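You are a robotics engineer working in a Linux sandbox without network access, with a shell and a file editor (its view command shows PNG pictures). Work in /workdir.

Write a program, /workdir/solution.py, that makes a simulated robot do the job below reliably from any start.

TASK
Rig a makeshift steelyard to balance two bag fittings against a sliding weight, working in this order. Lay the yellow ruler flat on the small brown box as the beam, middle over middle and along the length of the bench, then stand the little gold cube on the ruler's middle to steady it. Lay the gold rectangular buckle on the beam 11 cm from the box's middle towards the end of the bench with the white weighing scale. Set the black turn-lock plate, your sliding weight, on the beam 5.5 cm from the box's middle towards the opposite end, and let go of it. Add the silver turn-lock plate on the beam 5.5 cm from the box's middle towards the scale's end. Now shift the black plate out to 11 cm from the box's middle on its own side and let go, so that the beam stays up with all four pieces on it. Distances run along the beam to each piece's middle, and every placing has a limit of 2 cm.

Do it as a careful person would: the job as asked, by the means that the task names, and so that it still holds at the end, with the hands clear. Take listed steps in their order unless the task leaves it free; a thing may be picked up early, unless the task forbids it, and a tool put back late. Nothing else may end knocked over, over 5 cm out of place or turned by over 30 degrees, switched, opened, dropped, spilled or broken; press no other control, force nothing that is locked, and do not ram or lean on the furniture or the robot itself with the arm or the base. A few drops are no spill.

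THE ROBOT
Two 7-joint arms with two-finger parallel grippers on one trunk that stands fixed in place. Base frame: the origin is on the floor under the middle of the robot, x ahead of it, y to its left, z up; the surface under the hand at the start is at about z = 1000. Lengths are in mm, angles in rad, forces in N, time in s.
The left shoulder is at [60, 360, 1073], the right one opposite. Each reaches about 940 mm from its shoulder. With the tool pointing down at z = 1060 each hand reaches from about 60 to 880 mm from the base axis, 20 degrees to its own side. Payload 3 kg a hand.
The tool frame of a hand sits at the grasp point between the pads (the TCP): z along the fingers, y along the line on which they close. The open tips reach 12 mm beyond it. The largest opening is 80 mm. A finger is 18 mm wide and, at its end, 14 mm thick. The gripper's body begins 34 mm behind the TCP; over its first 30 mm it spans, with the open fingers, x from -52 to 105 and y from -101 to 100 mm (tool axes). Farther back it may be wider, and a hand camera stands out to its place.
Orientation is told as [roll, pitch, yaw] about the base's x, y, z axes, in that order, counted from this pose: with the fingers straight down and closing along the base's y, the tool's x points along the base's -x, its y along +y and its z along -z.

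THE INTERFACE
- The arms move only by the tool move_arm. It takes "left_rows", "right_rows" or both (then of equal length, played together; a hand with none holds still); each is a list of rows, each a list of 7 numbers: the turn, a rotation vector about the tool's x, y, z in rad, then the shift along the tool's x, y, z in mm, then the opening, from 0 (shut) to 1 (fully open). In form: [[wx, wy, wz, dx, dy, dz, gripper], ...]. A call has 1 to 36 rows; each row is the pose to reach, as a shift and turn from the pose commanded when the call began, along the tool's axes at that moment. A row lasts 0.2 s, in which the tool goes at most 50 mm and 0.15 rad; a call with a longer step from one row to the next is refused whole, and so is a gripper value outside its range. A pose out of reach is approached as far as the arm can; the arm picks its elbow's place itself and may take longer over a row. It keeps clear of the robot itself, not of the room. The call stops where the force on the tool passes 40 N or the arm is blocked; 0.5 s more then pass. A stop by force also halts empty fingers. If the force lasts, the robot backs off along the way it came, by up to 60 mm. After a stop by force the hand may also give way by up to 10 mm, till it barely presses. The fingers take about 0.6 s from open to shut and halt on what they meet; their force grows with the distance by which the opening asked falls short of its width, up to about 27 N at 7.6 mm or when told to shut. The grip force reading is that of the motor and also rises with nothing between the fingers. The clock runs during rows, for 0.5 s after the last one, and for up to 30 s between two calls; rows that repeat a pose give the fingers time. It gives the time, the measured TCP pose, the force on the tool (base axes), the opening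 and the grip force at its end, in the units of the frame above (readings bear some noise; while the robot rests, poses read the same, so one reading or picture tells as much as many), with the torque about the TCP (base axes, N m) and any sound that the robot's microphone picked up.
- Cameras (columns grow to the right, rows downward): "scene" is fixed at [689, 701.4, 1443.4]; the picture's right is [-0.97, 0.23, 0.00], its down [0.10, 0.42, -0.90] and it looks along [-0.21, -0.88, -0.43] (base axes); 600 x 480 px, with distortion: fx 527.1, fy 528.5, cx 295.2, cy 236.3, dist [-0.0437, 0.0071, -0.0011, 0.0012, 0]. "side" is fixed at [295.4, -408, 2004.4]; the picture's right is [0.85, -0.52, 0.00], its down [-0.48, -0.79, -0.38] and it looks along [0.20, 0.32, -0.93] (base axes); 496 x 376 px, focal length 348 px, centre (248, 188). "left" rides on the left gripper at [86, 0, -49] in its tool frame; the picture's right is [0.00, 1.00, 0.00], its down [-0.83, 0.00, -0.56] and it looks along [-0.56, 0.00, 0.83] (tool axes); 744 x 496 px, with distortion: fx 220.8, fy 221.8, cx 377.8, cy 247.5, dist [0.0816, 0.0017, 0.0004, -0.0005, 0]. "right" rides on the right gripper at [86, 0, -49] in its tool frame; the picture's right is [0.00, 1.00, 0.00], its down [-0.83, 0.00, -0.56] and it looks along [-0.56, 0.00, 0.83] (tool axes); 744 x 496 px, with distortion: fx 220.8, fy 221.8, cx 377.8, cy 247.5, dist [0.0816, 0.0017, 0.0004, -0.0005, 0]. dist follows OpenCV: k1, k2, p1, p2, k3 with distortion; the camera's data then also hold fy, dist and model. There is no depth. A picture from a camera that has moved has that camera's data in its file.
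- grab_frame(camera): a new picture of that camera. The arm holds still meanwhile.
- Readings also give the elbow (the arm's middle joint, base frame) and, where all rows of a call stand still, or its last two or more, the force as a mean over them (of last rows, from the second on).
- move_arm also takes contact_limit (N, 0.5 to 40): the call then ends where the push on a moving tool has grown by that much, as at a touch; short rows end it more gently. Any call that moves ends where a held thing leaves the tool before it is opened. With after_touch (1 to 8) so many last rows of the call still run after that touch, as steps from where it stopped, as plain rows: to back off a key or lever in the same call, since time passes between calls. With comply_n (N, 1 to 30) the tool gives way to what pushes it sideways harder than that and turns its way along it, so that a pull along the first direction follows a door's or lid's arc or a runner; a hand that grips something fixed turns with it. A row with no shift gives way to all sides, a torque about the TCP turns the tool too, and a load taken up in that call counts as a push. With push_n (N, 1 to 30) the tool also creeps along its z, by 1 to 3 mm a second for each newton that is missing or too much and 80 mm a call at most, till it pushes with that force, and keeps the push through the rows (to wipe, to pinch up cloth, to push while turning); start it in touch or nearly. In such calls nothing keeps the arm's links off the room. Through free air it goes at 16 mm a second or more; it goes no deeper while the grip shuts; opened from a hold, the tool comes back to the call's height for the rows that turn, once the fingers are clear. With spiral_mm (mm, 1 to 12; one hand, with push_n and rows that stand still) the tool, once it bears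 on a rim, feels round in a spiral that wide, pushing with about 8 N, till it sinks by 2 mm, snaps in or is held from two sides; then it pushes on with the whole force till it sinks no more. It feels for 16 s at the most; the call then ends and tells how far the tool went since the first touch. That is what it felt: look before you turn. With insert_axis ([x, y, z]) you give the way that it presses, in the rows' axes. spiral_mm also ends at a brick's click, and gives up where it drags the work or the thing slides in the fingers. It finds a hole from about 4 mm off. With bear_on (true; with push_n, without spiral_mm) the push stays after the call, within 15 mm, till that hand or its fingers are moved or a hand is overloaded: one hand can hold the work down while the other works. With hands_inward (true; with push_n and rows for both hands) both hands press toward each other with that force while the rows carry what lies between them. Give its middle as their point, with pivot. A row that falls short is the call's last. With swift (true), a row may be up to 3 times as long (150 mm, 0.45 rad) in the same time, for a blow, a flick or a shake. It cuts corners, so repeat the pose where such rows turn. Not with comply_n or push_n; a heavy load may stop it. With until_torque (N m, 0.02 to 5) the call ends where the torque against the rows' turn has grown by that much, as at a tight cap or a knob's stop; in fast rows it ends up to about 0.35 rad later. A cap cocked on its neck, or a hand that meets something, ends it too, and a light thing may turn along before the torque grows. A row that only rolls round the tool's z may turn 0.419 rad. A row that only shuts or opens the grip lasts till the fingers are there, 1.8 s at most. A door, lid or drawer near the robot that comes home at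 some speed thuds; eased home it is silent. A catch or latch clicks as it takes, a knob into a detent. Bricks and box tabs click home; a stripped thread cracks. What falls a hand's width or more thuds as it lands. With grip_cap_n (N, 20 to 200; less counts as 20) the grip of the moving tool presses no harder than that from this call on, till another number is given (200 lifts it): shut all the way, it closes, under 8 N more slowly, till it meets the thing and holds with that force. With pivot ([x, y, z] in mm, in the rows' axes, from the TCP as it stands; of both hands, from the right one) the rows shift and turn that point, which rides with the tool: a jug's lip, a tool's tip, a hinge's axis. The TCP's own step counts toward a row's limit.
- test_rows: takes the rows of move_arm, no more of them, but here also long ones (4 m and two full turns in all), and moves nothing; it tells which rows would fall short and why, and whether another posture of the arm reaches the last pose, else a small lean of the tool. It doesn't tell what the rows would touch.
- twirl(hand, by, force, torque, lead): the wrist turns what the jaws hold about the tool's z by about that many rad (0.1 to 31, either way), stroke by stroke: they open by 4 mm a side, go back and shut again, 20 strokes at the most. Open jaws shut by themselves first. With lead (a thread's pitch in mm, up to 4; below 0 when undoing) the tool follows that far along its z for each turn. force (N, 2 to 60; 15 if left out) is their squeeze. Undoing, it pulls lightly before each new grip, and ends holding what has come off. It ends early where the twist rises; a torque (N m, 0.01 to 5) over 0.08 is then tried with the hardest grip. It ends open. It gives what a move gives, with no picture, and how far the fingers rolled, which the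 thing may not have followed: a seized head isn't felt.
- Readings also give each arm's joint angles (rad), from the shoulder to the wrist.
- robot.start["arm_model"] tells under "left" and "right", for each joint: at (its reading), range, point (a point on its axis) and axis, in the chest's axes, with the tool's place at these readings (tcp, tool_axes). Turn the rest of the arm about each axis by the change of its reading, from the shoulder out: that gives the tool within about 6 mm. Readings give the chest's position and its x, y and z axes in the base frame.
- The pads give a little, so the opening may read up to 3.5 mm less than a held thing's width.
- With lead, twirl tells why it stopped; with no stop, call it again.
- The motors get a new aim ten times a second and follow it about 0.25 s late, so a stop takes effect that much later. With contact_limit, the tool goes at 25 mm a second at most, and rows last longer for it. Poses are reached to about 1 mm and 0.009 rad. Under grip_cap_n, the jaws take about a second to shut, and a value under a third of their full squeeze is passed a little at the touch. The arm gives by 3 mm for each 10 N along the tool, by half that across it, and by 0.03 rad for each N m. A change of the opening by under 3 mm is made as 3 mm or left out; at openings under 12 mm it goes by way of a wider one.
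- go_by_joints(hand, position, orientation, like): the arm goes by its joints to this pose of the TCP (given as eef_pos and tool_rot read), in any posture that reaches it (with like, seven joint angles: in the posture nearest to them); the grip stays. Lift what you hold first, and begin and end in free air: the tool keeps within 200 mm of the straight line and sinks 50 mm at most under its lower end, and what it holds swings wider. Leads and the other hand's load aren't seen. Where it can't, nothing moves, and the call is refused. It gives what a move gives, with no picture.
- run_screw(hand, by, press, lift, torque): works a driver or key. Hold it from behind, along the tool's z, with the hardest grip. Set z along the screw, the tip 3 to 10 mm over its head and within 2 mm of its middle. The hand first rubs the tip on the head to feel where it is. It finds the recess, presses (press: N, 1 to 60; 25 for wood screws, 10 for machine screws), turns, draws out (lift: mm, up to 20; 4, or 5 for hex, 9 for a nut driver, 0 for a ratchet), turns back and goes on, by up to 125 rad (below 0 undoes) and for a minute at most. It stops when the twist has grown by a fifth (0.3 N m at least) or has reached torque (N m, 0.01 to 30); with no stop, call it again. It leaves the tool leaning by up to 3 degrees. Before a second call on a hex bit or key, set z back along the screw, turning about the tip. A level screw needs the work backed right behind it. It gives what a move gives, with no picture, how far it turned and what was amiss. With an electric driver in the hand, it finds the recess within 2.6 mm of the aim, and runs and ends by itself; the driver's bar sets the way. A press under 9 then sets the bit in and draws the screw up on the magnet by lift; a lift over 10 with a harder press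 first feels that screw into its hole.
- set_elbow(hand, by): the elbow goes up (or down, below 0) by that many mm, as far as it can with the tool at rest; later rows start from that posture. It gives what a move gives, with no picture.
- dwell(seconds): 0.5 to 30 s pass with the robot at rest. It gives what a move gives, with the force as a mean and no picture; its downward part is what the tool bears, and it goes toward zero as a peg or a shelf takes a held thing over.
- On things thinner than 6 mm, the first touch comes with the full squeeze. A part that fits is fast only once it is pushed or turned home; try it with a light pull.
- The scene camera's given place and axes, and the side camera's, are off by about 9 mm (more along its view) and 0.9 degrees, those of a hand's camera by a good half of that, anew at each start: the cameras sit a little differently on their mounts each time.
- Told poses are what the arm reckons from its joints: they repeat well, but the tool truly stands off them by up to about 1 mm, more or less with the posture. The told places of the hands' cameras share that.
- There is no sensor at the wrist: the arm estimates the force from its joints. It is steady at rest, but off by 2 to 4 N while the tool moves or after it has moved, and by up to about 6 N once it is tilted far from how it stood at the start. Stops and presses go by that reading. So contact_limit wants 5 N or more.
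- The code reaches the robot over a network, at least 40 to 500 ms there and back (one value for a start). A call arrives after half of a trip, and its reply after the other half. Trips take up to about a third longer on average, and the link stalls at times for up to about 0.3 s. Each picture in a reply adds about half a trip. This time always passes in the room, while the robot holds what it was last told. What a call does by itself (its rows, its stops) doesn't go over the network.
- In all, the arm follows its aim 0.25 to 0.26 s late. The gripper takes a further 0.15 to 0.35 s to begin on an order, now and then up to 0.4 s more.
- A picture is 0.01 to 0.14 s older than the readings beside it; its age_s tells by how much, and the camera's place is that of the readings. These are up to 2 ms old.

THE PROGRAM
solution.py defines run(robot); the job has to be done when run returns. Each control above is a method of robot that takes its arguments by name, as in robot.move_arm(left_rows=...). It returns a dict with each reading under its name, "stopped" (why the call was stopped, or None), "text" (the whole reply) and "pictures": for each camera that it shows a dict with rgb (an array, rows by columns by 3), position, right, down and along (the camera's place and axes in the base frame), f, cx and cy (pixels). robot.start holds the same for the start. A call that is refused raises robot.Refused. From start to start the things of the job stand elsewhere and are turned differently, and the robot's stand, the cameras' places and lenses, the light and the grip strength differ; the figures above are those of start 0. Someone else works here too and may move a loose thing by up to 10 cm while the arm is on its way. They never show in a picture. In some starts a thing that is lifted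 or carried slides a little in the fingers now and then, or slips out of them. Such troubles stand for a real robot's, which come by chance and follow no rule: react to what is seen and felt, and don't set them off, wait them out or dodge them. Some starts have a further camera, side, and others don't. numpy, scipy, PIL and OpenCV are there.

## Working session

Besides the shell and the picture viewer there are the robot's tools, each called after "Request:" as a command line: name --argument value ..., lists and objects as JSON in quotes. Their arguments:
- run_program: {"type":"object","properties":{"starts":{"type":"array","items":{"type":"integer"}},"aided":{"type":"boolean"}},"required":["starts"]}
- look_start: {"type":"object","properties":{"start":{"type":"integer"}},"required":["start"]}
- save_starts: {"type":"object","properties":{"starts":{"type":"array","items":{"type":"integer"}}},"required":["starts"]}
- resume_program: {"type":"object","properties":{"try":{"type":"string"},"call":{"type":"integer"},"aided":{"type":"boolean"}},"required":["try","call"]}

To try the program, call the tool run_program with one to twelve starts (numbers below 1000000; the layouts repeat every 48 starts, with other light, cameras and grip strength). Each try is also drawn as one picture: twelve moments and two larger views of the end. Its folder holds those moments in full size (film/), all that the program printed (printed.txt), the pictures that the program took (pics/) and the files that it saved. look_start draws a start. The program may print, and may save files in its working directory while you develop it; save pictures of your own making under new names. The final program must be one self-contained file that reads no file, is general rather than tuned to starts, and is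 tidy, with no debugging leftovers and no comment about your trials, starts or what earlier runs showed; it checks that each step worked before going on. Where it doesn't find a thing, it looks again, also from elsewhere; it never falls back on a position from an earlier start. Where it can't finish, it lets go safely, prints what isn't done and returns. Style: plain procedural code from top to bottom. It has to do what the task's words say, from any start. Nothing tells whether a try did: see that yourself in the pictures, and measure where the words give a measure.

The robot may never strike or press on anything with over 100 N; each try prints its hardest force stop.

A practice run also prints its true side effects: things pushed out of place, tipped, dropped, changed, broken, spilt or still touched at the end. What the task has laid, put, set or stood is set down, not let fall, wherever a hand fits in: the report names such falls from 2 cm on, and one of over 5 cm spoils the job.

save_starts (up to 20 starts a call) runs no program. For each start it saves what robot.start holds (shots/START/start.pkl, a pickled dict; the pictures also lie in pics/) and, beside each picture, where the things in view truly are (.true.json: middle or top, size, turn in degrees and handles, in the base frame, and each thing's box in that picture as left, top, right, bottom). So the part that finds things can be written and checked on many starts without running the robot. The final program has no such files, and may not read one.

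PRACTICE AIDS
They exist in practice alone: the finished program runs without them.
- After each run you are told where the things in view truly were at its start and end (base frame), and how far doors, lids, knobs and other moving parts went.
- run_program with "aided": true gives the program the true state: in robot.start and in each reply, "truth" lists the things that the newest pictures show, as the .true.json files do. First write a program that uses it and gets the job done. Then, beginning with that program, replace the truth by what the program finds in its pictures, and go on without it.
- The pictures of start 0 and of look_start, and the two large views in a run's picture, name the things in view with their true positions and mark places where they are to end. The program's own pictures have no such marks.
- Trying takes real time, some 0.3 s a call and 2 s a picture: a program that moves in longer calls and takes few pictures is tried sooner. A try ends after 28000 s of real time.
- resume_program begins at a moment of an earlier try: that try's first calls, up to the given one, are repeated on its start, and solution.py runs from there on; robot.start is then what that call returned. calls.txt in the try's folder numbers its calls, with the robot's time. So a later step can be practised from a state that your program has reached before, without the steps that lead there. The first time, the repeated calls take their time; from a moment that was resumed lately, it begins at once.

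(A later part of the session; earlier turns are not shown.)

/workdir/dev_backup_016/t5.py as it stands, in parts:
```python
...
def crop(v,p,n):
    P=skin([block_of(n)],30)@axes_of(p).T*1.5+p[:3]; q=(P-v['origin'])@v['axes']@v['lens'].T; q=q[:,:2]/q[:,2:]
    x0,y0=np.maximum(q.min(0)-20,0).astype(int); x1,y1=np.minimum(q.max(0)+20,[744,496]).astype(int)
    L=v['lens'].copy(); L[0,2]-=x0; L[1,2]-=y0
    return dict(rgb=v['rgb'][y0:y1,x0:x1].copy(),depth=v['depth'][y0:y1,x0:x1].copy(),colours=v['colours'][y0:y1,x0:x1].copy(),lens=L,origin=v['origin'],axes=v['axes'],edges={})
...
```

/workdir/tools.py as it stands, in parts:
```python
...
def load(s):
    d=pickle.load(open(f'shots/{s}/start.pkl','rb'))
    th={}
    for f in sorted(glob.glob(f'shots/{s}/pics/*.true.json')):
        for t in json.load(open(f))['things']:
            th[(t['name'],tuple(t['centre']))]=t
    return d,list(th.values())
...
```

View /workdir/v/end048.png

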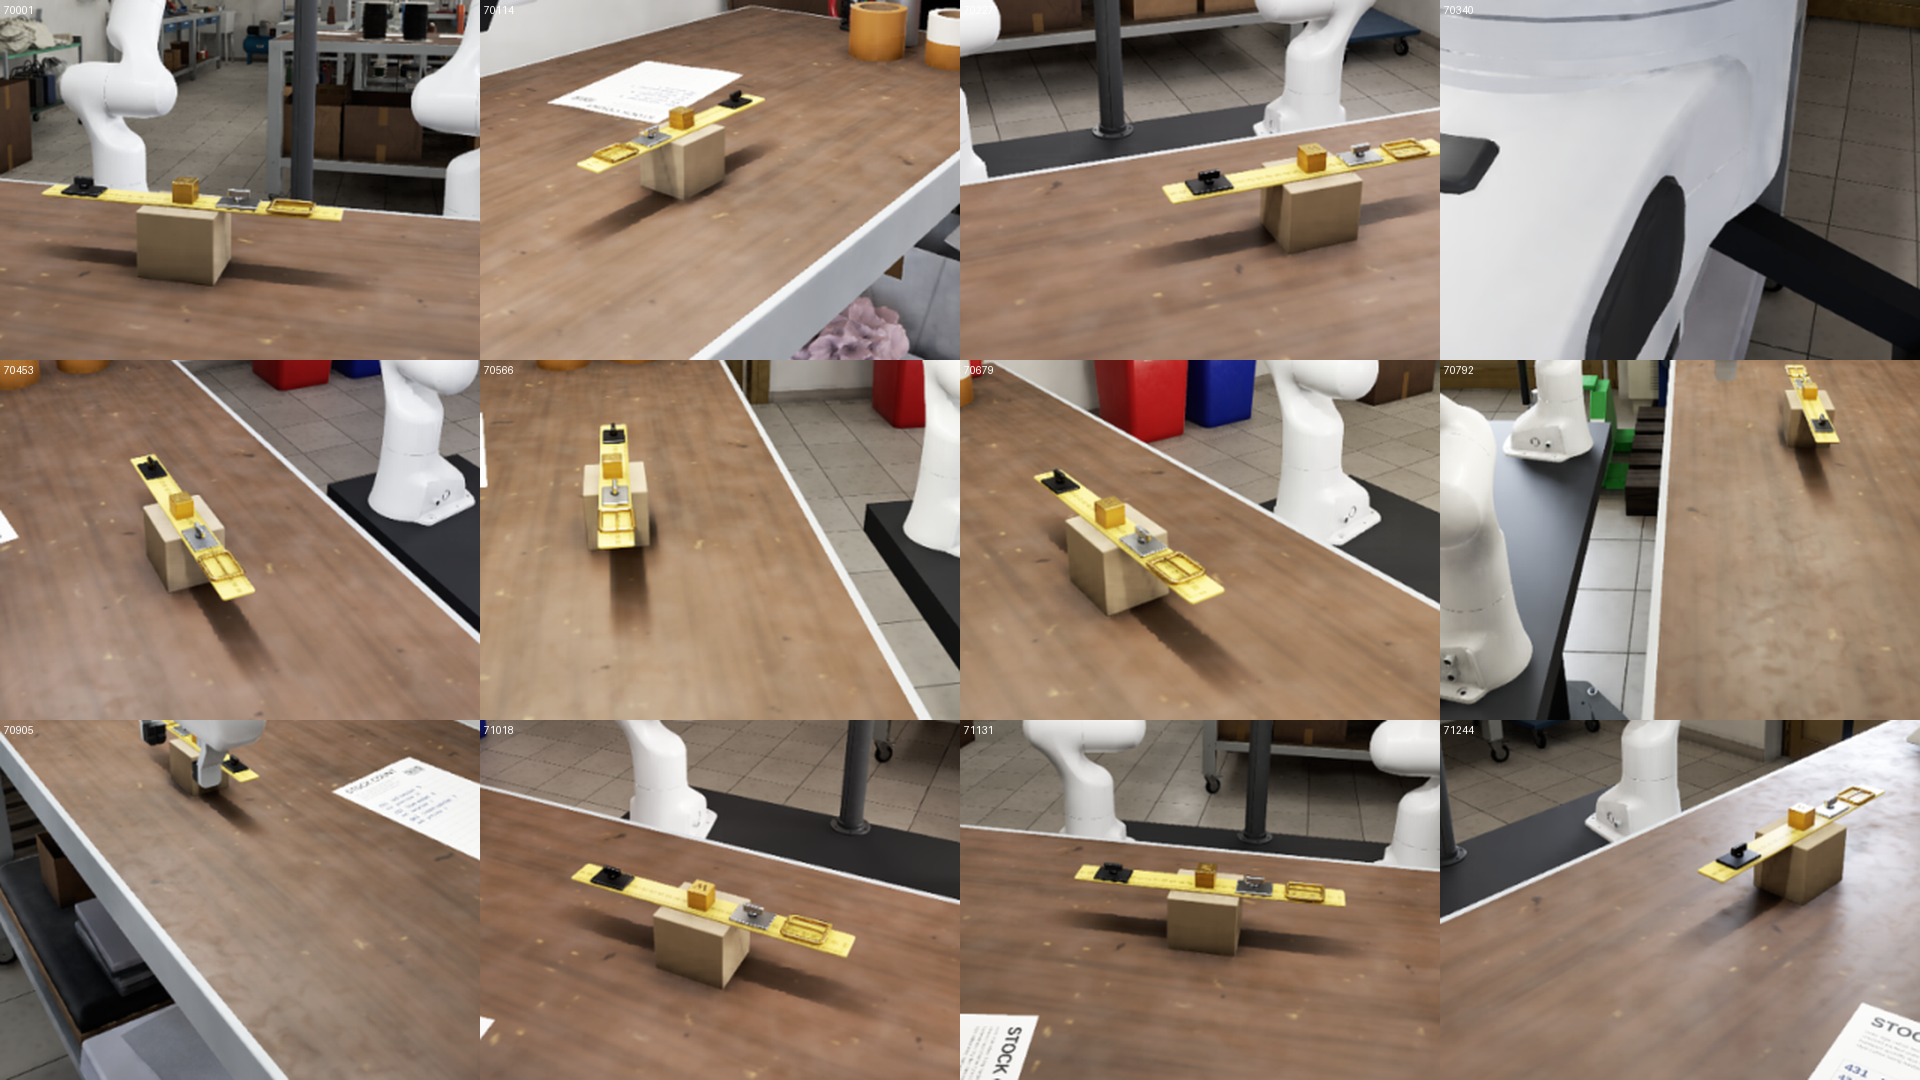

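```bash
cd /workdir; python - <<'E'
from PIL import Image, ImageDraw
import glob
ds=['runs/048_start70340','runs/048_start70905','runs/048_start70792']
W=Image.new('RGB',(3*620,414))
for i,d in enumerate(ds):
    f=sorted(glob.glob(d+'/pics/*.png'))[-1]
    im=Image.open(f).convert('RGB').resize((620,414),Image.LANCZOS)
    ImageDraw.Draw(im).text((4,4),f[9:],fill='red')
    W.paste(im,(620*i,0))
W.save('v/end048b.png')
E
```

```text
(no output)
```

View /workdir/v/end048b.png

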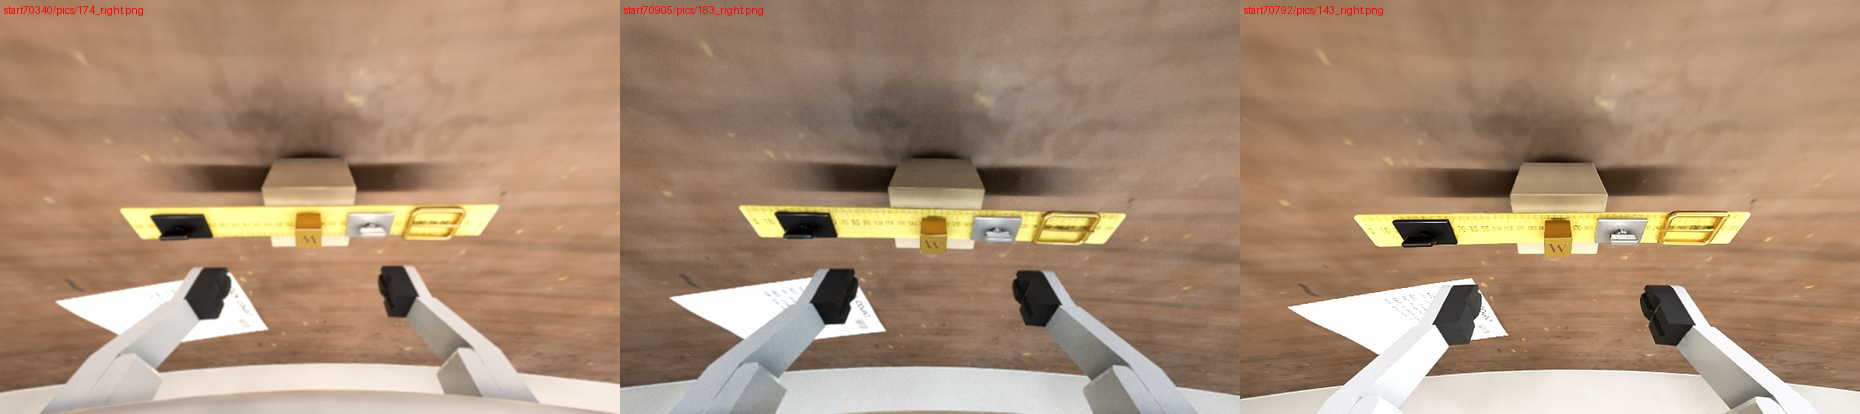

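Request:
run_program --starts '[480002,480055,480108,480161,480214,480267,480320,480373,480426,480479,480532,480585]' --aided false

```text
start 480002: the program ran to its end; ended at 324 s after 135 calls; force stops 0; side effects: none; picture: runs/049_start480002/film.png
truly, at the start (base frame, mm): ruler middle [560.0, -223.0, 1001.0], turned -90.0 degrees; small brown box middle [670.0, -100.0, 1035.0], turned -90.0 degrees; letter die middle [469.0, -205.0, 1011.0], turned -144.0 degrees; buckle middle [625.0, -3.0, 1002.0], turned 113.0 degrees; turn-lock plate middle [590.0, 150.0, 1008.0], turned -90.0 degrees; turn-lock plate middle [510.0, -90.0, 1008.0], turned -90.0 degrees; counting scale tare key middle [553.0, 438.0, 1050.0], slid to -0.0 (shut 0.0, open 2.0)
truly, at the end (base frame, mm): ruler middle [669.0, -99.0, 1071.0], turned -89.0 degrees; small brown box middle [670.0, -100.0, 1035.0], turned -90.0 degrees; letter die middle [670.0, -102.0, 1084.0], turned -90.0 degrees; buckle middle [670.0, 11.0, 1075.0], turned 90.0 degrees; turn-lock plate middle [670.0, -211.0, 1081.0], turned -90.0 degrees; turn-lock plate middle [670.0, -47.0, 1081.0], turned -90.0 degrees
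truly, parts that move: counting scale tare key slides from 0 (shut) to 2 (open) mm: -0 at the start, -0 to -0 on the way, -0 at the end; sample key slides from 0 (shut) to 2 (open) mm: -0 at the start, -0 to -0 on the way, -0 at the end; counting scale pan slides from -2 (shut) to 12 (open) mm: 0.5 at the start, 0.5 to 0.5 on the way, 0.5 at the end
Done: the beam is up with all four pieces in their places.

start 480055: the program ran to its end; ended at 417 s after 176 calls; force stops 0; side effects: none; picture: runs/049_start480055/film.png
truly, at the start (base frame, mm): ruler middle [774.0, -253.0, 1001.0], turned -90.0 degrees; small brown box middle [670.0, -50.0, 1035.0], turned -90.0 degrees; letter die middle [743.0, -26.0, 1011.0], turned -158.0 degrees; buckle middle [720.0, 201.0, 1002.0], turned 11.0 degrees; turn-lock plate middle [590.0, 200.0, 1008.0], turned -90.0 degrees; turn-lock plate middle [510.0, -40.0, 1008.0], turned -90.0 degrees; counting scale tare key middle [553.0, 488.0, 1050.0], slid to -0.0 (shut 0.0, open 2.0); sample key middle [553.0, 516.0, 1050.0], slid to -0.0 (shut 0.0, open 2.0); eyelet box middle [735.0, 600.0, 1170.0], turned -87.0 degrees; zip stop box middle [735.0, 600.0, 1126.0], turned -93.0 degrees
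truly, at the end (base frame, mm): ruler middle [672.0, -55.0, 1071.0], turned -90.0 degrees; small brown box middle [670.0, -50.0, 1035.0], turned -90.0 degrees; letter die middle [674.0, -51.0, 1084.0], turned 90.0 degrees; buckle middle [673.0, 59.0, 1075.0], turned -91.0 degrees; turn-lock plate middle [674.0, -162.0, 1081.0], turned -90.0 degrees; turn-lock plate middle [674.0, 3.0, 1081.0], turned -90.0 degrees; eyelet box middle [735.0, 600.0, 1170.0], turned -87.0 degrees; counting scale pan middle [708.0, 620.0, 1099.0], slid to 0.5 (shut -2.0, open 12.0); zip stop box middle [735.0, 600.0, 1126.0], turned -93.0 degrees; counting scale middle [680.0, 620.0, 1040.0], turned -90.0 degrees; parcel tape roll middle [620.0, -800.0, 1072.0], turned 91.0 degrees
truly, parts that move: counting scale tare key slides from 0 (shut) to 2 (open) mm: -0 at the start, -0 to -0 on the way, -0 at the end; sample key slides from 0 (shut) to 2 (open) mm: -0 at the start, -0 to -0 on the way, -0 at the end; counting scale pan slides from -2 (shut) to 12 (open) mm: 0.5 at the start, 0.5 to 0.5 on the way, 0.5 at the end
The cube was not picked up; looking for it again.
The ruler fell from the fingers; looking for it.
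The cube was not picked up; looking for it again.
The black plate fell from the fingers; looking for it.
Done: the beam is up with all four pieces in their places.

start 480108: the program ran to its end; ended at 311 s after 140 calls; force stops 0; side effects: none; picture: runs/049_start480108/film.png
truly, at the start (base frame, mm): ruler middle [626.0, -269.0, 1001.0], turned -90.0 degrees; small brown box middle [670.0, 0.0, 1035.0], turned -90.0 degrees; letter die middle [801.0, -26.0, 1011.0], turned 104.0 degrees; buckle middle [472.0, 206.0, 1002.0], turned -35.0 degrees; turn-lock plate middle [590.0, 250.0, 1008.0], turned -90.0 degrees; turn-lock plate middle [510.0, 10.0, 1008.0], turned -90.0 degrees; counting scale tare key middle [553.0, 538.0, 1050.0], slid to -0.0 (shut 0.0, open 2.0); sample key middle [553.0, 566.0, 1050.0], slid to -0.0 (shut 0.0, open 2.0); eyelet box middle [735.0, 650.0, 1170.0], turned -87.0 degrees; zip stop box middle [735.0, 650.0, 1126.0], turned -93.0 degrees; counting scale pan middle [708.0, 670.0, 1099.0], slid to 0.5 (shut -2.0, open 12.0); counting scale middle [680.0, 670.0, 1040.0], turned -90.0 degrees
truly, at the end (base frame, mm): ruler middle [670.0, 3.0, 1071.0], turned -90.0 degrees; small brown box middle [670.0, 0.0, 1035.0], turned -90.0 degrees; letter die middle [671.0, -1.0, 1084.0], turned 0.0 degrees; buckle middle [670.0, 109.0, 1075.0], turned -90.0 degrees; turn-lock plate middle [673.0, -111.0, 1081.0], turned -90.0 degrees; turn-lock plate middle [670.0, 57.0, 1081.0], turned -89.0 degrees; parcel tape roll middle [620.0, -750.0, 1072.0], turned 91.0 degrees; parcel tape roll middle [620.0, -750.0, 1024.0], turned 37.0 degrees
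truly, parts that move: counting scale tare key slides from 0 (shut) to 2 (open) mm: -0 at the start, -0 to -0 on the way, -0 at the end; sample key slides from 0 (shut) to 2 (open) mm: -0 at the start, -0 to -0 on the way, -0 at the end; counting scale pan slides from -2 (shut) to 12 (open) mm: 0.5 at the start, 0.5 to 0.5 on the way, 0.5 at the end
The black plate was not picked up; looking for it again.
Done: the beam is up with all four pieces in their places.

start 480161: the program ran to its end; ended at 320 s after 141 calls; force stops 0; side effects: none; picture: runs/049_start480161/film.png
truly, at the start (base frame, mm): ruler middle [632.0, -209.0, 1001.0], turned -90.0 degrees; small brown box middle [720.0, 0.0, 1035.0], turned -90.0 degrees; letter die middle [751.0, -169.0, 1011.0], turned 7.0 degrees; buckle middle [563.0, 242.0, 1002.0], turned 53.0 degrees; turn-lock plate middle [640.0, 250.0, 1008.0], turned -90.0 degrees; turn-lock plate middle [560.0, 10.0, 1008.0], turned -90.0 degrees; counting scale tare key middle [603.0, 538.0, 1050.0], slid to -0.0 (shut 0.0, open 2.0); sample key middle [603.0, 566.0, 1050.0], slid to -0.0 (shut 0.0, open 2.0)
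truly, at the end (base frame, mm): ruler middle [720.0, 0.0, 1071.0], turned -90.0 degrees; small brown box middle [720.0, 0.0, 1035.0], turned -90.0 degrees; letter die middle [720.0, 0.0, 1084.0], turned 89.0 degrees; buckle middle [720.0, 111.0, 1075.0], turned 90.0 degrees; turn-lock plate middle [719.0, -111.0, 1081.0], turned -90.0 degrees; turn-lock plate middle [720.0, 54.0, 1081.0], turned -90.0 degrees; parcel tape roll middle [670.0, -750.0, 1072.0], turned 91.0 degrees; parcel tape roll middle [670.0, -750.0, 1024.0], turned 37.0 degrees
truly, parts that move: counting scale tare key slides from 0 (shut) to 2 (open) mm: -0 at the start, -0 to -0 on the way, -0 at the end; sample key slides from 0 (shut) to 2 (open) mm: -0 at the start, -0 to -0 on the way, -0 at the end; counting scale pan slides from -2 (shut) to 12 (open) mm: 0.5 at the start, 0.5 to 0.5 on the way, 0.5 at the end
The cube was not picked up; looking for it again.
Done: the beam is up with all four pieces in their places.

start 480214: the program ran to its end; ended at 311 s after 122 calls; force stops 0; side effects: none; picture: runs/049_start480214/film.png
truly, at the start (base frame, mm): ruler middle [686.0, -379.0, 1001.0], turned -90.0 degrees; small brown box middle [670.0, 50.0, 1035.0], turned -90.0 degrees; letter die middle [793.0, -61.0, 1011.0], turned 108.0 degrees; buckle middle [517.0, 1.0, 1002.0], turned 96.0 degrees; turn-lock plate middle [590.0, 300.0, 1008.0], turned -90.0 degrees; turn-lock plate middle [510.0, 60.0, 1008.0], turned -90.0 degrees; counting scale tare key middle [553.0, 588.0, 1050.0], slid to -0.0 (shut 0.0, open 2.0); sample key middle [553.0, 616.0, 1050.0], slid to -0.0 (shut 0.0, open 2.0); eyelet box middle [735.0, 700.0, 1170.0],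 turned -87.0 degrees; zip stop box middle [735.0, 700.0, 1126.0], turned -93.0 degrees; counting scale pan middle [708.0, 720.0, 1099.0], slid to 0.5 (shut -2.0, open 12.0); counting scale middle [680.0, 720.0, 1040.0], turned -90.0 degrees
truly, at the end (base frame, mm): ruler middle [669.0, 47.0, 1071.0], turned 90.0 degrees; small brown box middle [670.0, 50.0, 1035.0], turned -90.0 degrees; letter die middle [669.0, 52.0, 1084.0], turned 0.0 degrees; buckle middle [670.0, 163.0, 1075.0], turned 90.0 degrees; turn-lock plate middle [669.0, -62.0, 1081.0], turned -90.0 degrees; turn-lock plate middle [671.0, 105.0, 1081.0], turned -90.0 degrees; parcel tape roll middle [620.0, -700.0, 1072.0], turned 91.0 degrees; parcel tape roll middle [620.0, -700.0, 1024.0], turned 37.0 degrees; eyelet box middle [735.0, 700.0, 1170.0], turned -87.0 degrees; zip stop box middle [735.0, 700.0, 1126.0], turned -93.0 degrees; counting scale pan middle [708.0, 720.0, 1099.0], slid to 0.5 (shut -2.0, open 12.0); counting scale middle [680.0, 720.0, 1040.0], turned -90.0 degrees; small tape roll middle [550.0, -871.0, 1081.0], turned -90.0 degrees
truly, parts that move: counting scale tare key slides from 0 (shut) to 2 (open) mm: -0 at the start, -0 to -0 on the way, -0 at the end; sample key slides from 0 (shut) to 2 (open) mm: -0 at the start, -0 to -0 on the way, -0 at the end; counting scale pan slides from -2 (shut) to 12 (open) mm: 0.5 at the start, 0.5 to 0.5 on the way, 0.5 at the end
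Done: the beam is up with all four pieces in their places.

start 480267: the program ran to its end; ended at 326 s after 136 calls; force stops 0; side effects: none; picture: runs/049_start480267/film.png
truly, at the start (base frame, mm): ruler middle [586.0, -412.0, 1001.0], turned -90.0 degrees; small brown box middle [720.0, 50.0, 1035.0], turned -90.0 degrees; letter die middle [805.0, -162.0, 1011.0], turned -163.0 degrees; buckle middle [739.0, 144.0, 1002.0], turned 101.0 degrees; turn-lock plate middle [640.0, 300.0, 1008.0], turned -90.0 degrees; turn-lock plate middle [560.0, 60.0, 1008.0], turned -90.0 degrees; counting scale tare key middle [603.0, 588.0, 1050.0], slid to -0.0 (shut 0.0, open 2.0); sample key middle [603.0, 616.0, 1050.0], slid to -0.0 (shut 0.0, open 2.0)
truly, at the end (base frame, mm): ruler middle [724.0, 51.0, 1071.0], turned 89.0 degrees; small brown box middle [720.0, 50.0, 1035.0], turned -90.0 degrees; letter die middle [724.0, 50.0, 1084.0], turned -91.0 degrees; buckle middle [727.0, 159.0, 1075.0], turned 88.0 degrees; turn-lock plate middle [726.0, -61.0, 1081.0], turned -91.0 degrees; turn-lock plate middle [727.0, 106.0, 1081.0], turned -91.0 degrees; parcel tape roll middle [670.0, -700.0, 1072.0], turned 91.0 degrees; parcel tape roll middle [670.0, -700.0, 1024.0], turned 37.0 degrees; eyelet box middle [785.0, 700.0, 1170.0], turned -87.0 degrees
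truly, parts that move: counting scale tare key slides from 0 (shut) to 2 (open) mm: -0 at the start, -0 to -0 on the way, -0 at the end; sample key slides from 0 (shut) to 2 (open) mm: -0 at the start, -0 to -0 on the way, -0 at the end; counting scale pan slides from -2 (shut) to 12 (open) mm: 0.5 at the start, 0.5 to 0.5 on the way, 0.5 at the end
Done: the beam is up with all four pieces in their places.

start 480320: the program ran to its end; ended at 314 s after 131 calls; force stops 0; side effects: none; picture: runs/049_start480320/film.png
truly, at the start (base frame, mm): ruler middle [766.0, -465.0, 1001.0], turned -90.0 degrees; small brown box middle [720.0, -50.0, 1035.0], turned -90.0 degrees; letter die middle [542.0, -207.0, 1011.0], turned 49.0 degrees; buckle middle [530.0, -132.0, 1002.0], turned 115.0 degrees; turn-lock plate middle [640.0, 200.0, 1008.0], turned -90.0 degrees; turn-lock plate middle [560.0, -40.0, 1008.0], turned -90.0 degrees; counting scale tare key middle [603.0, 488.0, 1050.0], slid to -0.0 (shut 0.0, open 2.0); sample key middle [603.0, 516.0, 1050.0], slid to -0.0 (shut 0.0, open 2.0)
truly, at the end (base frame, mm): ruler middle [719.0, -52.0, 1071.0], turned 90.0 degrees; small brown box middle [720.0, -50.0, 1035.0], turned -90.0 degrees; letter die middle [719.0, -50.0, 1084.0], turned 91.0 degrees; buckle middle [720.0, 60.0, 1075.0], turned 89.0 degrees; turn-lock plate middle [721.0, -160.0, 1081.0], turned -90.0 degrees; turn-lock plate middle [719.0, 4.0, 1081.0], turned -90.0 degrees; counting scale middle [730.0, 620.0, 1040.0], turned -90.0 degrees
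truly, parts that move: counting scale tare key slides from 0 (shut) to 2 (open) mm: -0 at the start, -0 to -0 on the way, -0 at the end; sample key slides from 0 (shut) to 2 (open) mm: -0 at the start, -0 to -0 on the way, -0 at the end; counting scale pan slides from -2 (shut) to 12 (open) mm: 0.5 at the start, 0.5 to 0.5 on the way, 0.5 at the end
The cube was not picked up; looking for it again.
Done: the beam is up with all four pieces in their places.

start 480373: the program ran to its end; ended at 343 s after 143 calls; force stops 0; side effects: none; picture: runs/049_start480373/film.png
truly, at the start (base frame, mm): ruler middle [630.0, -450.0, 1001.0], turned -90.0 degrees; small brown box middle [670.0, 0.0, 1035.0], turned -90.0 degrees; letter die middle [599.0, -208.0, 1011.0], turned -49.0 degrees; buckle middle [755.0, 134.0, 1002.0], turned 147.0 degrees; turn-lock plate middle [590.0, 250.0, 1008.0], turned -90.0 degrees; turn-lock plate middle [510.0, 10.0, 1008.0], turned -90.0 degrees; counting scale tare key middle [553.0, 538.0, 1050.0], slid to -0.0 (shut 0.0, open 2.0); sample key middle [553.0, 566.0, 1050.0], slid to -0.0 (shut 0.0, open 2.0)
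truly, at the end (base frame, mm): ruler middle [723.0, 60.0, 1071.0], turned 90.0 degrees; small brown box middle [722.0, 63.0, 1035.0], turned -95.0 degrees; letter die middle [724.0, 62.0, 1084.0], turned 0.0 degrees; buckle middle [722.0, 173.0, 1075.0], turned 91.0 degrees; turn-lock plate middle [726.0, -48.0, 1081.0], turned -89.0 degrees; turn-lock plate middle [724.0, 120.0, 1081.0], turned -90.0 degrees; eyelet box middle [735.0, 650.0, 1170.0], turned -87.0 degrees; parcel tape roll middle [620.0, -750.0, 1072.0], turned 91.0 degrees; counting scale pan middle [708.0, 670.0, 1099.0], slid to 0.5 (shut -2.0, open 12.0); zip stop box middle [735.0, 650.0, 1126.0], turned -93.0 degrees; counting scale middle [680.0, 670.0, 1040.0], turned -90.0 degrees; parcel tape roll middle [620.0, -750.0, 1024.0], turned 37.0 degrees
truly, parts that move: counting scale tare key slides from 0 (shut) to 2 (open) mm: -0 at the start, -0 to -0 on the way, -0 at the end; sample key slides from 0 (shut) to 2 (open) mm: -0 at the start, -0 to -0 on the way, -0 at the end; counting scale pan slides from -2 (shut) to 12 (open) mm: 0.5 at the start, 0.5 to 0.5 on the way, 0.5 at the end
Done: the beam is up with all four pieces in their places.

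start 480426: the program ran to its end; ended at 379 s after 158 calls; force stops 0; side effects: none; picture: runs/049_start480426/film.png
truly, at the start (base frame, mm): ruler middle [534.0, -455.0, 1001.0], turned -90.0 degrees; small brown box middle [670.0, 0.0, 1035.0], turned -90.0 degrees; letter die middle [509.0, -65.0, 1011.0], turned -74.0 degrees; buckle middle [619.0, 109.0, 1002.0], turned -90.0 degrees; turn-lock plate middle [590.0, 250.0, 1008.0], turned -90.0 degrees; turn-lock plate middle [510.0, 10.0, 1008.0], turned -90.0 degrees; counting scale tare key middle [553.0, 538.0, 1050.0], slid to -0.0 (shut 0.0, open 2.0); sample key middle [553.0, 566.0, 1050.0], slid to -0.0 (shut 0.0, open 2.0); order sheet middle [970.0, -270.0, 1000.0], its own corners [[892.0, -435.0, 1000.0], [1099.0, -398.0, 1000.0], [1048.0, -106.0, 1000.0], [841.0, -142.0, 1000.0]], 100% lying open
truly, at the end (base frame, mm): ruler middle [670.0, 1.0, 1071.0], turned 90.0 degrees; small brown box middle [670.0, 0.0, 1035.0], turned -90.0 degrees; letter die middle [672.0, -3.0, 1084.0], turned 0.0 degrees; buckle middle [669.0, 109.0, 1075.0], turned -89.0 degrees; turn-lock plate middle [674.0, -112.0, 1081.0], turned -89.0 degrees; turn-lock plate middle [671.0, 57.0, 1081.0], turned -88.0 degrees; parcel tape roll middle [620.0, -750.0, 1072.0], turned 91.0 degrees; counting scale pan middle [708.0, 670.0, 1099.0], slid to 0.5 (shut -2.0, open 12.0); zip stop box middle [735.0, 650.0, 1126.0], turned -93.0 degrees; counting scale middle [680.0, 670.0, 1040.0], turned -90.0 degrees; parcel tape roll middle [620.0, -750.0, 1024.0], turned 37.0 degrees
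truly, parts that move: counting scale tare key slides from 0 (shut) to 2 (open) mm: -0 at the start, -0 to -0 on the way, -0 at the end; sample key slides from 0 (shut) to 2 (open) mm: -0 at the start, -0 to -0 on the way, -0 at the end; counting scale pan slides from -2 (shut) to 12 (open) mm: 0.5 at the start, 0.5 to 0.5 on the way, 0.5 at the end
The cube was not picked up; looking for it again.
Done: the beam is up with all four pieces in their places.

start 480479: the program ran to its end; ended at 358 s after 144 calls; force stops 0; side effects: none; picture: runs/049_start480479/film.png
truly, at the start (base frame, mm): ruler middle [597.0, -242.0, 1001.0], turned -90.0 degrees; small brown box middle [670.0, 0.0, 1035.0], turned -90.0 degrees; letter die middle [520.0, -104.0, 1011.0], turned -88.0 degrees; buckle middle [707.0, 94.0, 1002.0], turned -141.0 degrees; turn-lock plate middle [590.0, 250.0, 1008.0], turned -90.0 degrees; turn-lock plate middle [510.0, 10.0, 1008.0], turned -90.0 degrees; counting scale tare key middle [553.0, 538.0, 1050.0], slid to -0.0 (shut 0.0, open 2.0); sample key middle [553.0, 566.0, 1050.0], slid to -0.0 (shut 0.0, open 2.0); eyelet box middle [735.0, 650.0, 1170.0], turned -87.0 degrees; zip stop box middle [735.0, 650.0, 1126.0], turned -93.0 degrees; counting scale pan middle [708.0, 670.0, 1099.0], slid to 0.5 (shut -2.0, open 12.0)
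truly, at the end (base frame, mm): ruler middle [668.0, 0.0, 1071.0], turned -90.0 degrees; small brown box middle [670.0, 0.0, 1035.0], turned -90.0 degrees; letter die middle [668.0, 0.0, 1084.0], turned -90.0 degrees; buckle middle [671.0, 110.0, 1075.0], turned -90.0 degrees; turn-lock plate middle [668.0, -110.0, 1081.0], turned -90.0 degrees; turn-lock plate middle [667.0, 55.0, 1081.0], turned -90.0 degrees; parcel tape roll middle [620.0, -750.0, 1072.0], turned 91.0 degrees; counting scale middle [680.0, 670.0, 1040.0], turned -90.0 degrees; parcel tape roll middle [620.0, -750.0, 1024.0], turned 37.0 degrees
truly, parts that move: counting scale tare key slides from 0 (shut) to 2 (open) mm: -0 at the start, -0 to -0 on the way, -0 at the end; sample key slides from 0 (shut) to 2 (open) mm: -0 at the start, -0 to -0 on the way, -0 at the end; counting scale pan slides from -2 (shut) to 12 (open) mm: 0.5 at the start, 0.5 to 0.5 on the way, 0.5 at the end
The ruler was not picked up; looking for it again.
Done: the beam is up with all four pieces in their places.

start 480532: the program ran to its end; ended at 304 s after 124 calls; force stops 0; side effects: none; picture: runs/049_start480532/film.png
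truly, at the start (base frame, mm): ruler middle [727.0, -375.0, 1001.0], turned -90.0 degrees; small brown box middle [720.0, 50.0, 1035.0], turned -90.0 degrees; letter die middle [548.0, -309.0, 1011.0], turned 114.0 degrees; buckle middle [592.0, 420.0, 1002.0], turned -17.0 degrees; turn-lock plate middle [640.0, 300.0, 1008.0], turned -90.0 degrees; turn-lock plate middle [560.0, 60.0, 1008.0], turned -90.0 degrees; counting scale tare key middle [603.0, 588.0, 1050.0], slid to -0.0 (shut 0.0, open 2.0); sample key middle [603.0, 616.0, 1050.0], slid to -0.0 (shut 0.0, open 2.0)
truly, at the end (base frame, mm): ruler middle [717.0, 50.0, 1071.0], turned 90.0 degrees; small brown box middle [720.0, 50.0, 1035.0], turned -90.0 degrees; letter die middle [717.0, 50.0, 1084.0], turned -180.0 degrees; buckle middle [718.0, 160.0, 1075.0], turned -90.0 degrees; turn-lock plate middle [717.0, -61.0, 1081.0], turned -89.0 degrees; turn-lock plate middle [715.0, 104.0, 1081.0], turned -90.0 degrees; parcel tape roll middle [670.0, -700.0, 1072.0], turned 91.0 degrees; parcel tape roll middle [670.0, -700.0, 1024.0], turned 37.0 degrees; eyelet box middle [785.0, 700.0, 1170.0], turned -87.0 degrees
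truly, parts that move: counting scale tare key slides from 0 (shut) to 2 (open) mm: -0 at the start, -0 to -0 on the way, -0 at the end; sample key slides from 0 (shut) to 2 (open) mm: -0 at the start, -0 to -0 on the way, -0 at the end; counting scale pan slides from -2 (shut) to 12 (open) mm: 0.5 at the start, 0.5 to 0.5 on the way, 0.5 at the end
The ruler was not picked up; looking for it again.
Done: the beam is up with all four pieces in their places.

start 480585: the program ran to its end; ended at 740 s after 300 calls; force stops 0; side effects: none; picture: runs/049_start480585/film.png
truly, at the start (base frame, mm): ruler middle [606.0, -528.0, 1001.0], turned -90.0 degrees; small brown box middle [670.0, -50.0, 1035.0], turned -90.0 degrees; letter die middle [605.0, -182.0, 1011.0], turned 72.0 degrees; buckle middle [716.0, 146.0, 1002.0], turned 136.0 degrees; turn-lock plate middle [590.0, 200.0, 1008.0], turned -90.0 degrees; turn-lock plate middle [510.0, -40.0, 1008.0], turned -90.0 degrees; counting scale tare key middle [553.0, 488.0, 1050.0], slid to -0.0 (shut 0.0, open 2.0); order sheet middle [970.0, -320.0, 1000.0], its own corners [[892.0, -485.0, 1000.0], [1099.0, -448.0, 1000.0], [1048.0, -156.0, 1000.0], [841.0, -192.0, 1000.0]], 100% lying open; sample key middle [553.0, 516.0, 1050.0], slid to -0.0 (shut 0.0, open 2.0)
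truly, at the end (base frame, mm): ruler middle [671.0, -59.0, 1071.0], turned 90.0 degrees; small brown box middle [670.0, -50.0, 1035.0], turned -90.0 degrees; letter die middle [672.0, -51.0, 1084.0], turned 0.0 degrees; buckle middle [670.0, 58.0, 1075.0], turned 90.0 degrees; turn-lock plate middle [672.0, -162.0, 1081.0], turned -90.0 degrees; turn-lock plate middle [672.0, 2.0, 1081.0], turned -90.0 degrees; parcel tape roll middle [620.0, -800.0, 1072.0], turned 91.0 degrees
truly, parts that move: counting scale tare key slides from 0 (shut) to 2 (open) mm: -0 at the start, -0 to -0 on the way, -0 at the end; sample key slides from 0 (shut) to 2 (open) mm: -0 at the start, -0 to -0 on the way, -0 at the end; counting scale pan slides from -2 (shut) to 12 (open) mm: 0.5 at the start, 0.5 to 0.5 on the way, 0.5 at the end
The cube fell from the fingers; looking for it.
The cube fell from the fingers; looking for it.
The black plate fell from the fingers; looking for it.
The black plate fell from the fingers; looking for it.
The silver plate fell from the fingers; looking for it.
Done: the beam is up with all four pieces in their places.
```

```bash
cd /workdir; python - <<'E'
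from PIL import Image, ImageDraw
import glob
ds=sorted(glob.glob('runs/049_start*'))
W=Image.new('RGB',(3*560,4*210))
for i,d in enumerate(ds):
    f=sorted(glob.glob(d+'/pics/*.png'))[-1]
    im=Image.open(f).convert('RGB').crop((92,140,652,350))
    ImageDraw.Draw(im).text((4,4),f[9:],fill='red')
    W.paste(im,(560*(i%3),210*(i//3)))
W.save('v/end049.png')
E
head -45 runs/049_start480373/calls.txt | cut -c1-140
```

```text
1 3.5 s move_arm
2 6.9 s move_arm
3 7.0 s grab_frame
4 10.7 s move_arm
5 10.9 s grab_frame
6 14.7 s move_arm
7 14.8 s grab_frame
8 17.9 s move_arm
9 18.1 s grab_frame
10 23.0 s move_arm
11 25.3 s move_arm
12 25.4 s grab_frame
13 29.1 s move_arm
14 29.2 s grab_frame
15 33.0 s move_arm
16 33.1 s grab_frame
17 36.2 s move_arm
18 36.3 s grab_frame
19 70.9 s move_arm
20 77.0 s move_arm
21 77.1 s grab_frame
22 78.7 s move_arm
23 82.1 s move_arm
24 84.5 s move_arm
25 86.3 s move_arm
26 86.4 s grab_frame
27 87.8 s move_arm
28 89.0 s move_arm
29 94.3 s move_arm
30 96.5 s move_arm
31 97.9 s move_arm
32 100.5 s move_arm
33 104.4 s move_arm
34 104.6 s grab_frame
35 106.1 s move_arm
36 106.2 s grab_frame
37 108.8 s move_arm
38 108.9 s grab_frame
39 116.7 s move_arm
40 118.0 s move_arm
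41 118.2 s test_rows
42 119.4 s move_arm
43 120.2 s move_arm
44 122.4 s go_by_joints
45 127.1 s move_arm
```

View /workdir/v/end049.png

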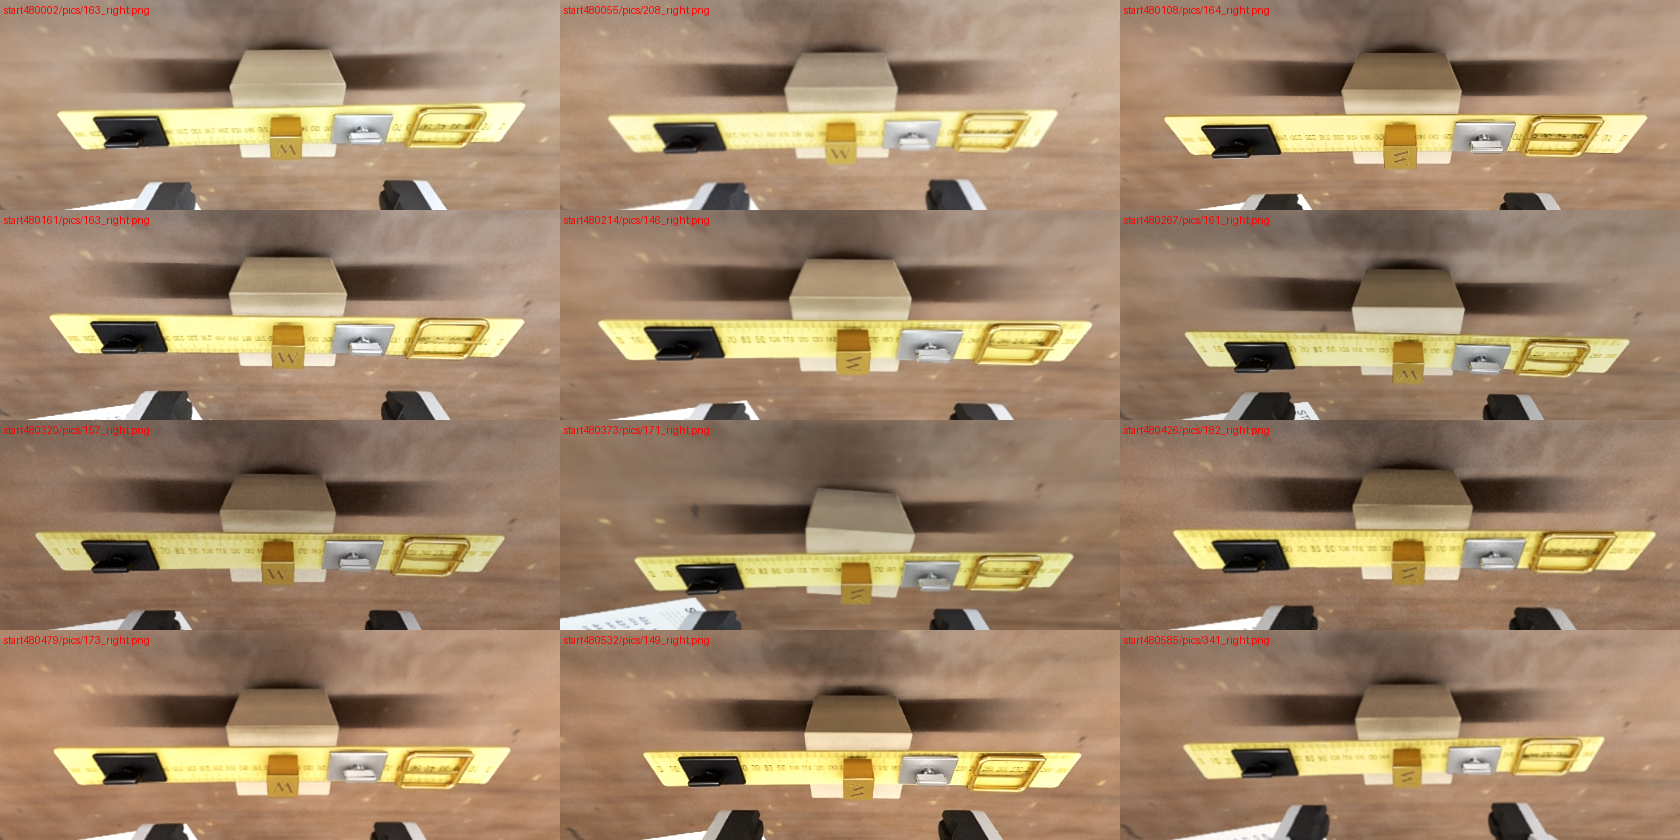

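View /workdir/runs/049_start480373/film.png

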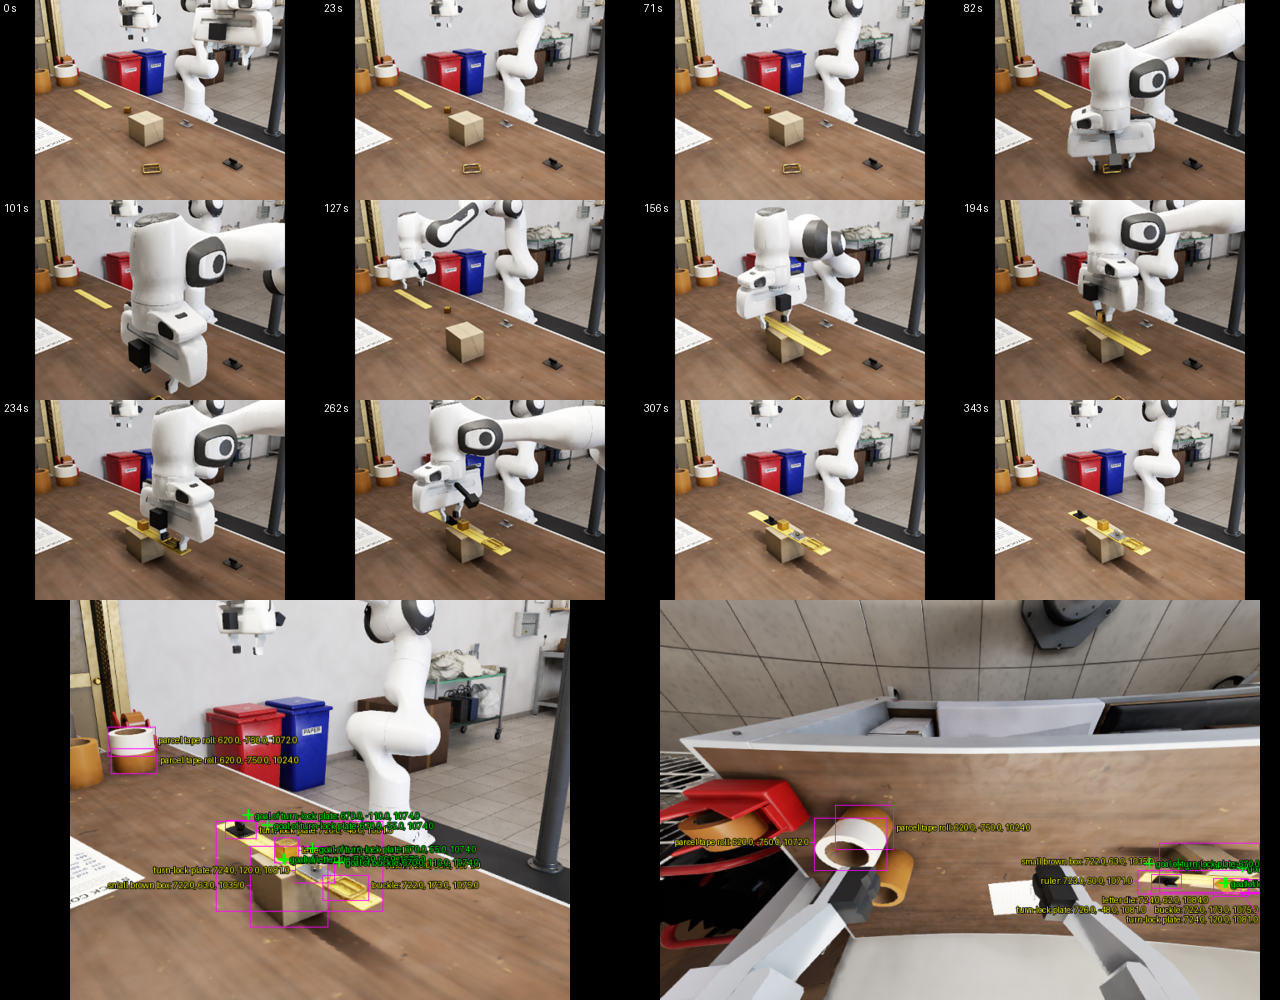

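View /workdir/runs/049_start480585/film.png

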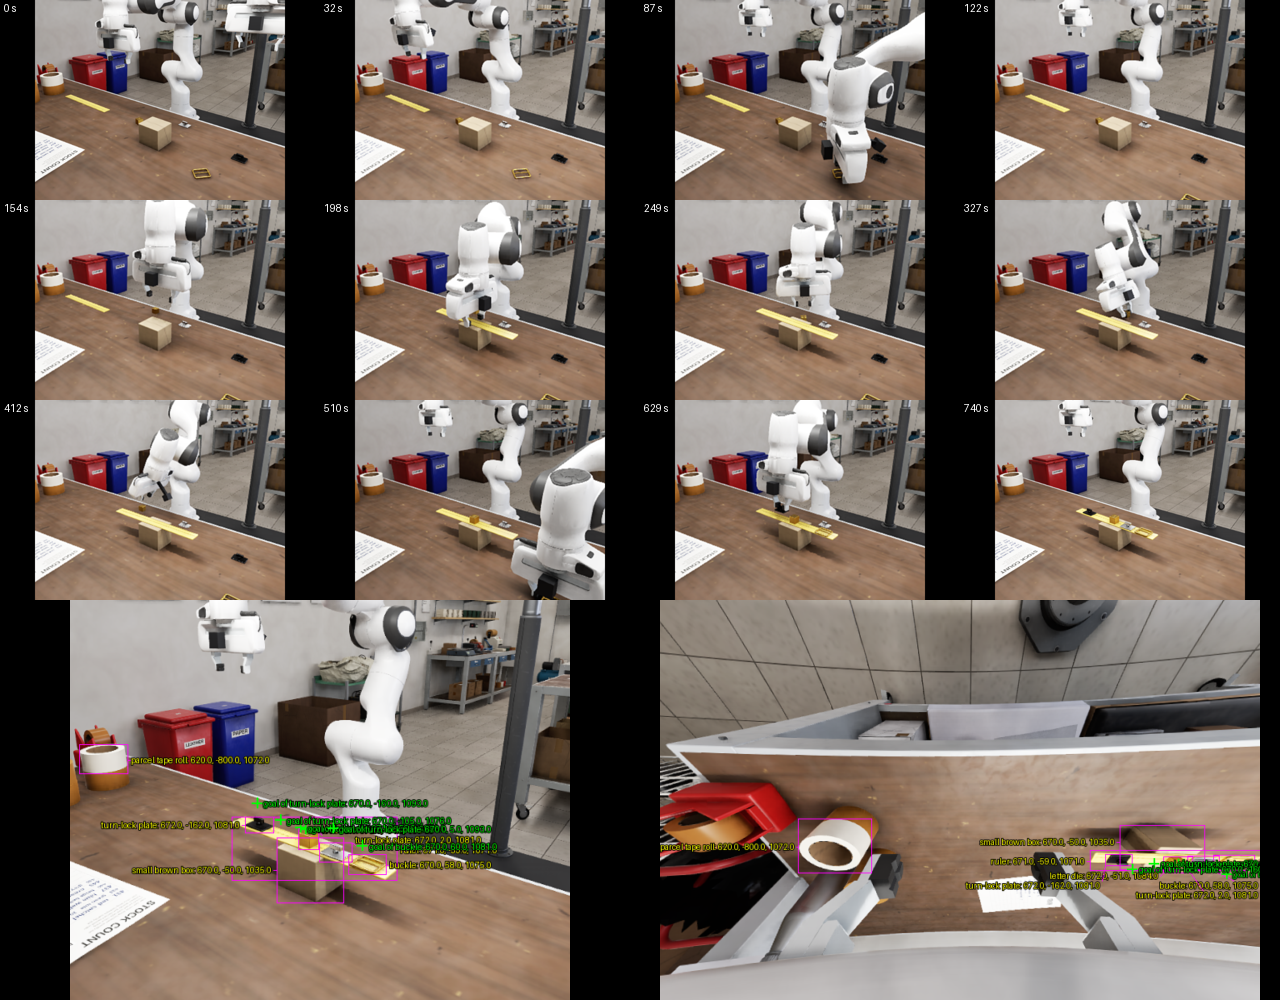

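```bash
cd /workdir; ls runs/049_start480373/pics | grep png | sed -n 8,22p; python - <<'E'
from PIL import Image, ImageDraw
import glob, json
fs=[f for f in sorted(glob.glob('runs/049_start480373/pics/*.png')) if 25<int(f.split('/')[-1][:3])<60][:6]
W=Image.new('RGB',(3*620,2*414))
for i,f in enumerate(fs):
    im=Image.open(f).convert('RGB').resize((620,414),Image.LANCZOS)
    ImageDraw.Draw(im).text((4,4),f[9:],fill='red')
    W.paste(im,(620*(i%3),414*(i//3)))
    try:
        j=json.load(open(f[:-4]+'.json')); print(f, j.get('position'))
    except Exception as e: print(f,e)
W.save('v/box049.png')
E
```

```text
011_left.png
015_right.png
018_right.png
020_right.png
023_right.png
028_left.png
034_left.png
045_left.png
048_left.png
050_left.png
060_right.png
066_right.png
076_right.png
081_right.png
090_left.png
runs/049_start480373/pics/028_left.png [801.3, 201.0, 1122.1]
runs/049_start480373/pics/034_left.png [800.9, 206.6, 1061.7]
runs/049_start480373/pics/045_left.png [558.2, 0.6, 1204.2]
runs/049_start480373/pics/048_left.png [558.0, 0.4, 1249.1]
runs/049_start480373/pics/050_left.png [610.9, 64.6, 1181.1]
```

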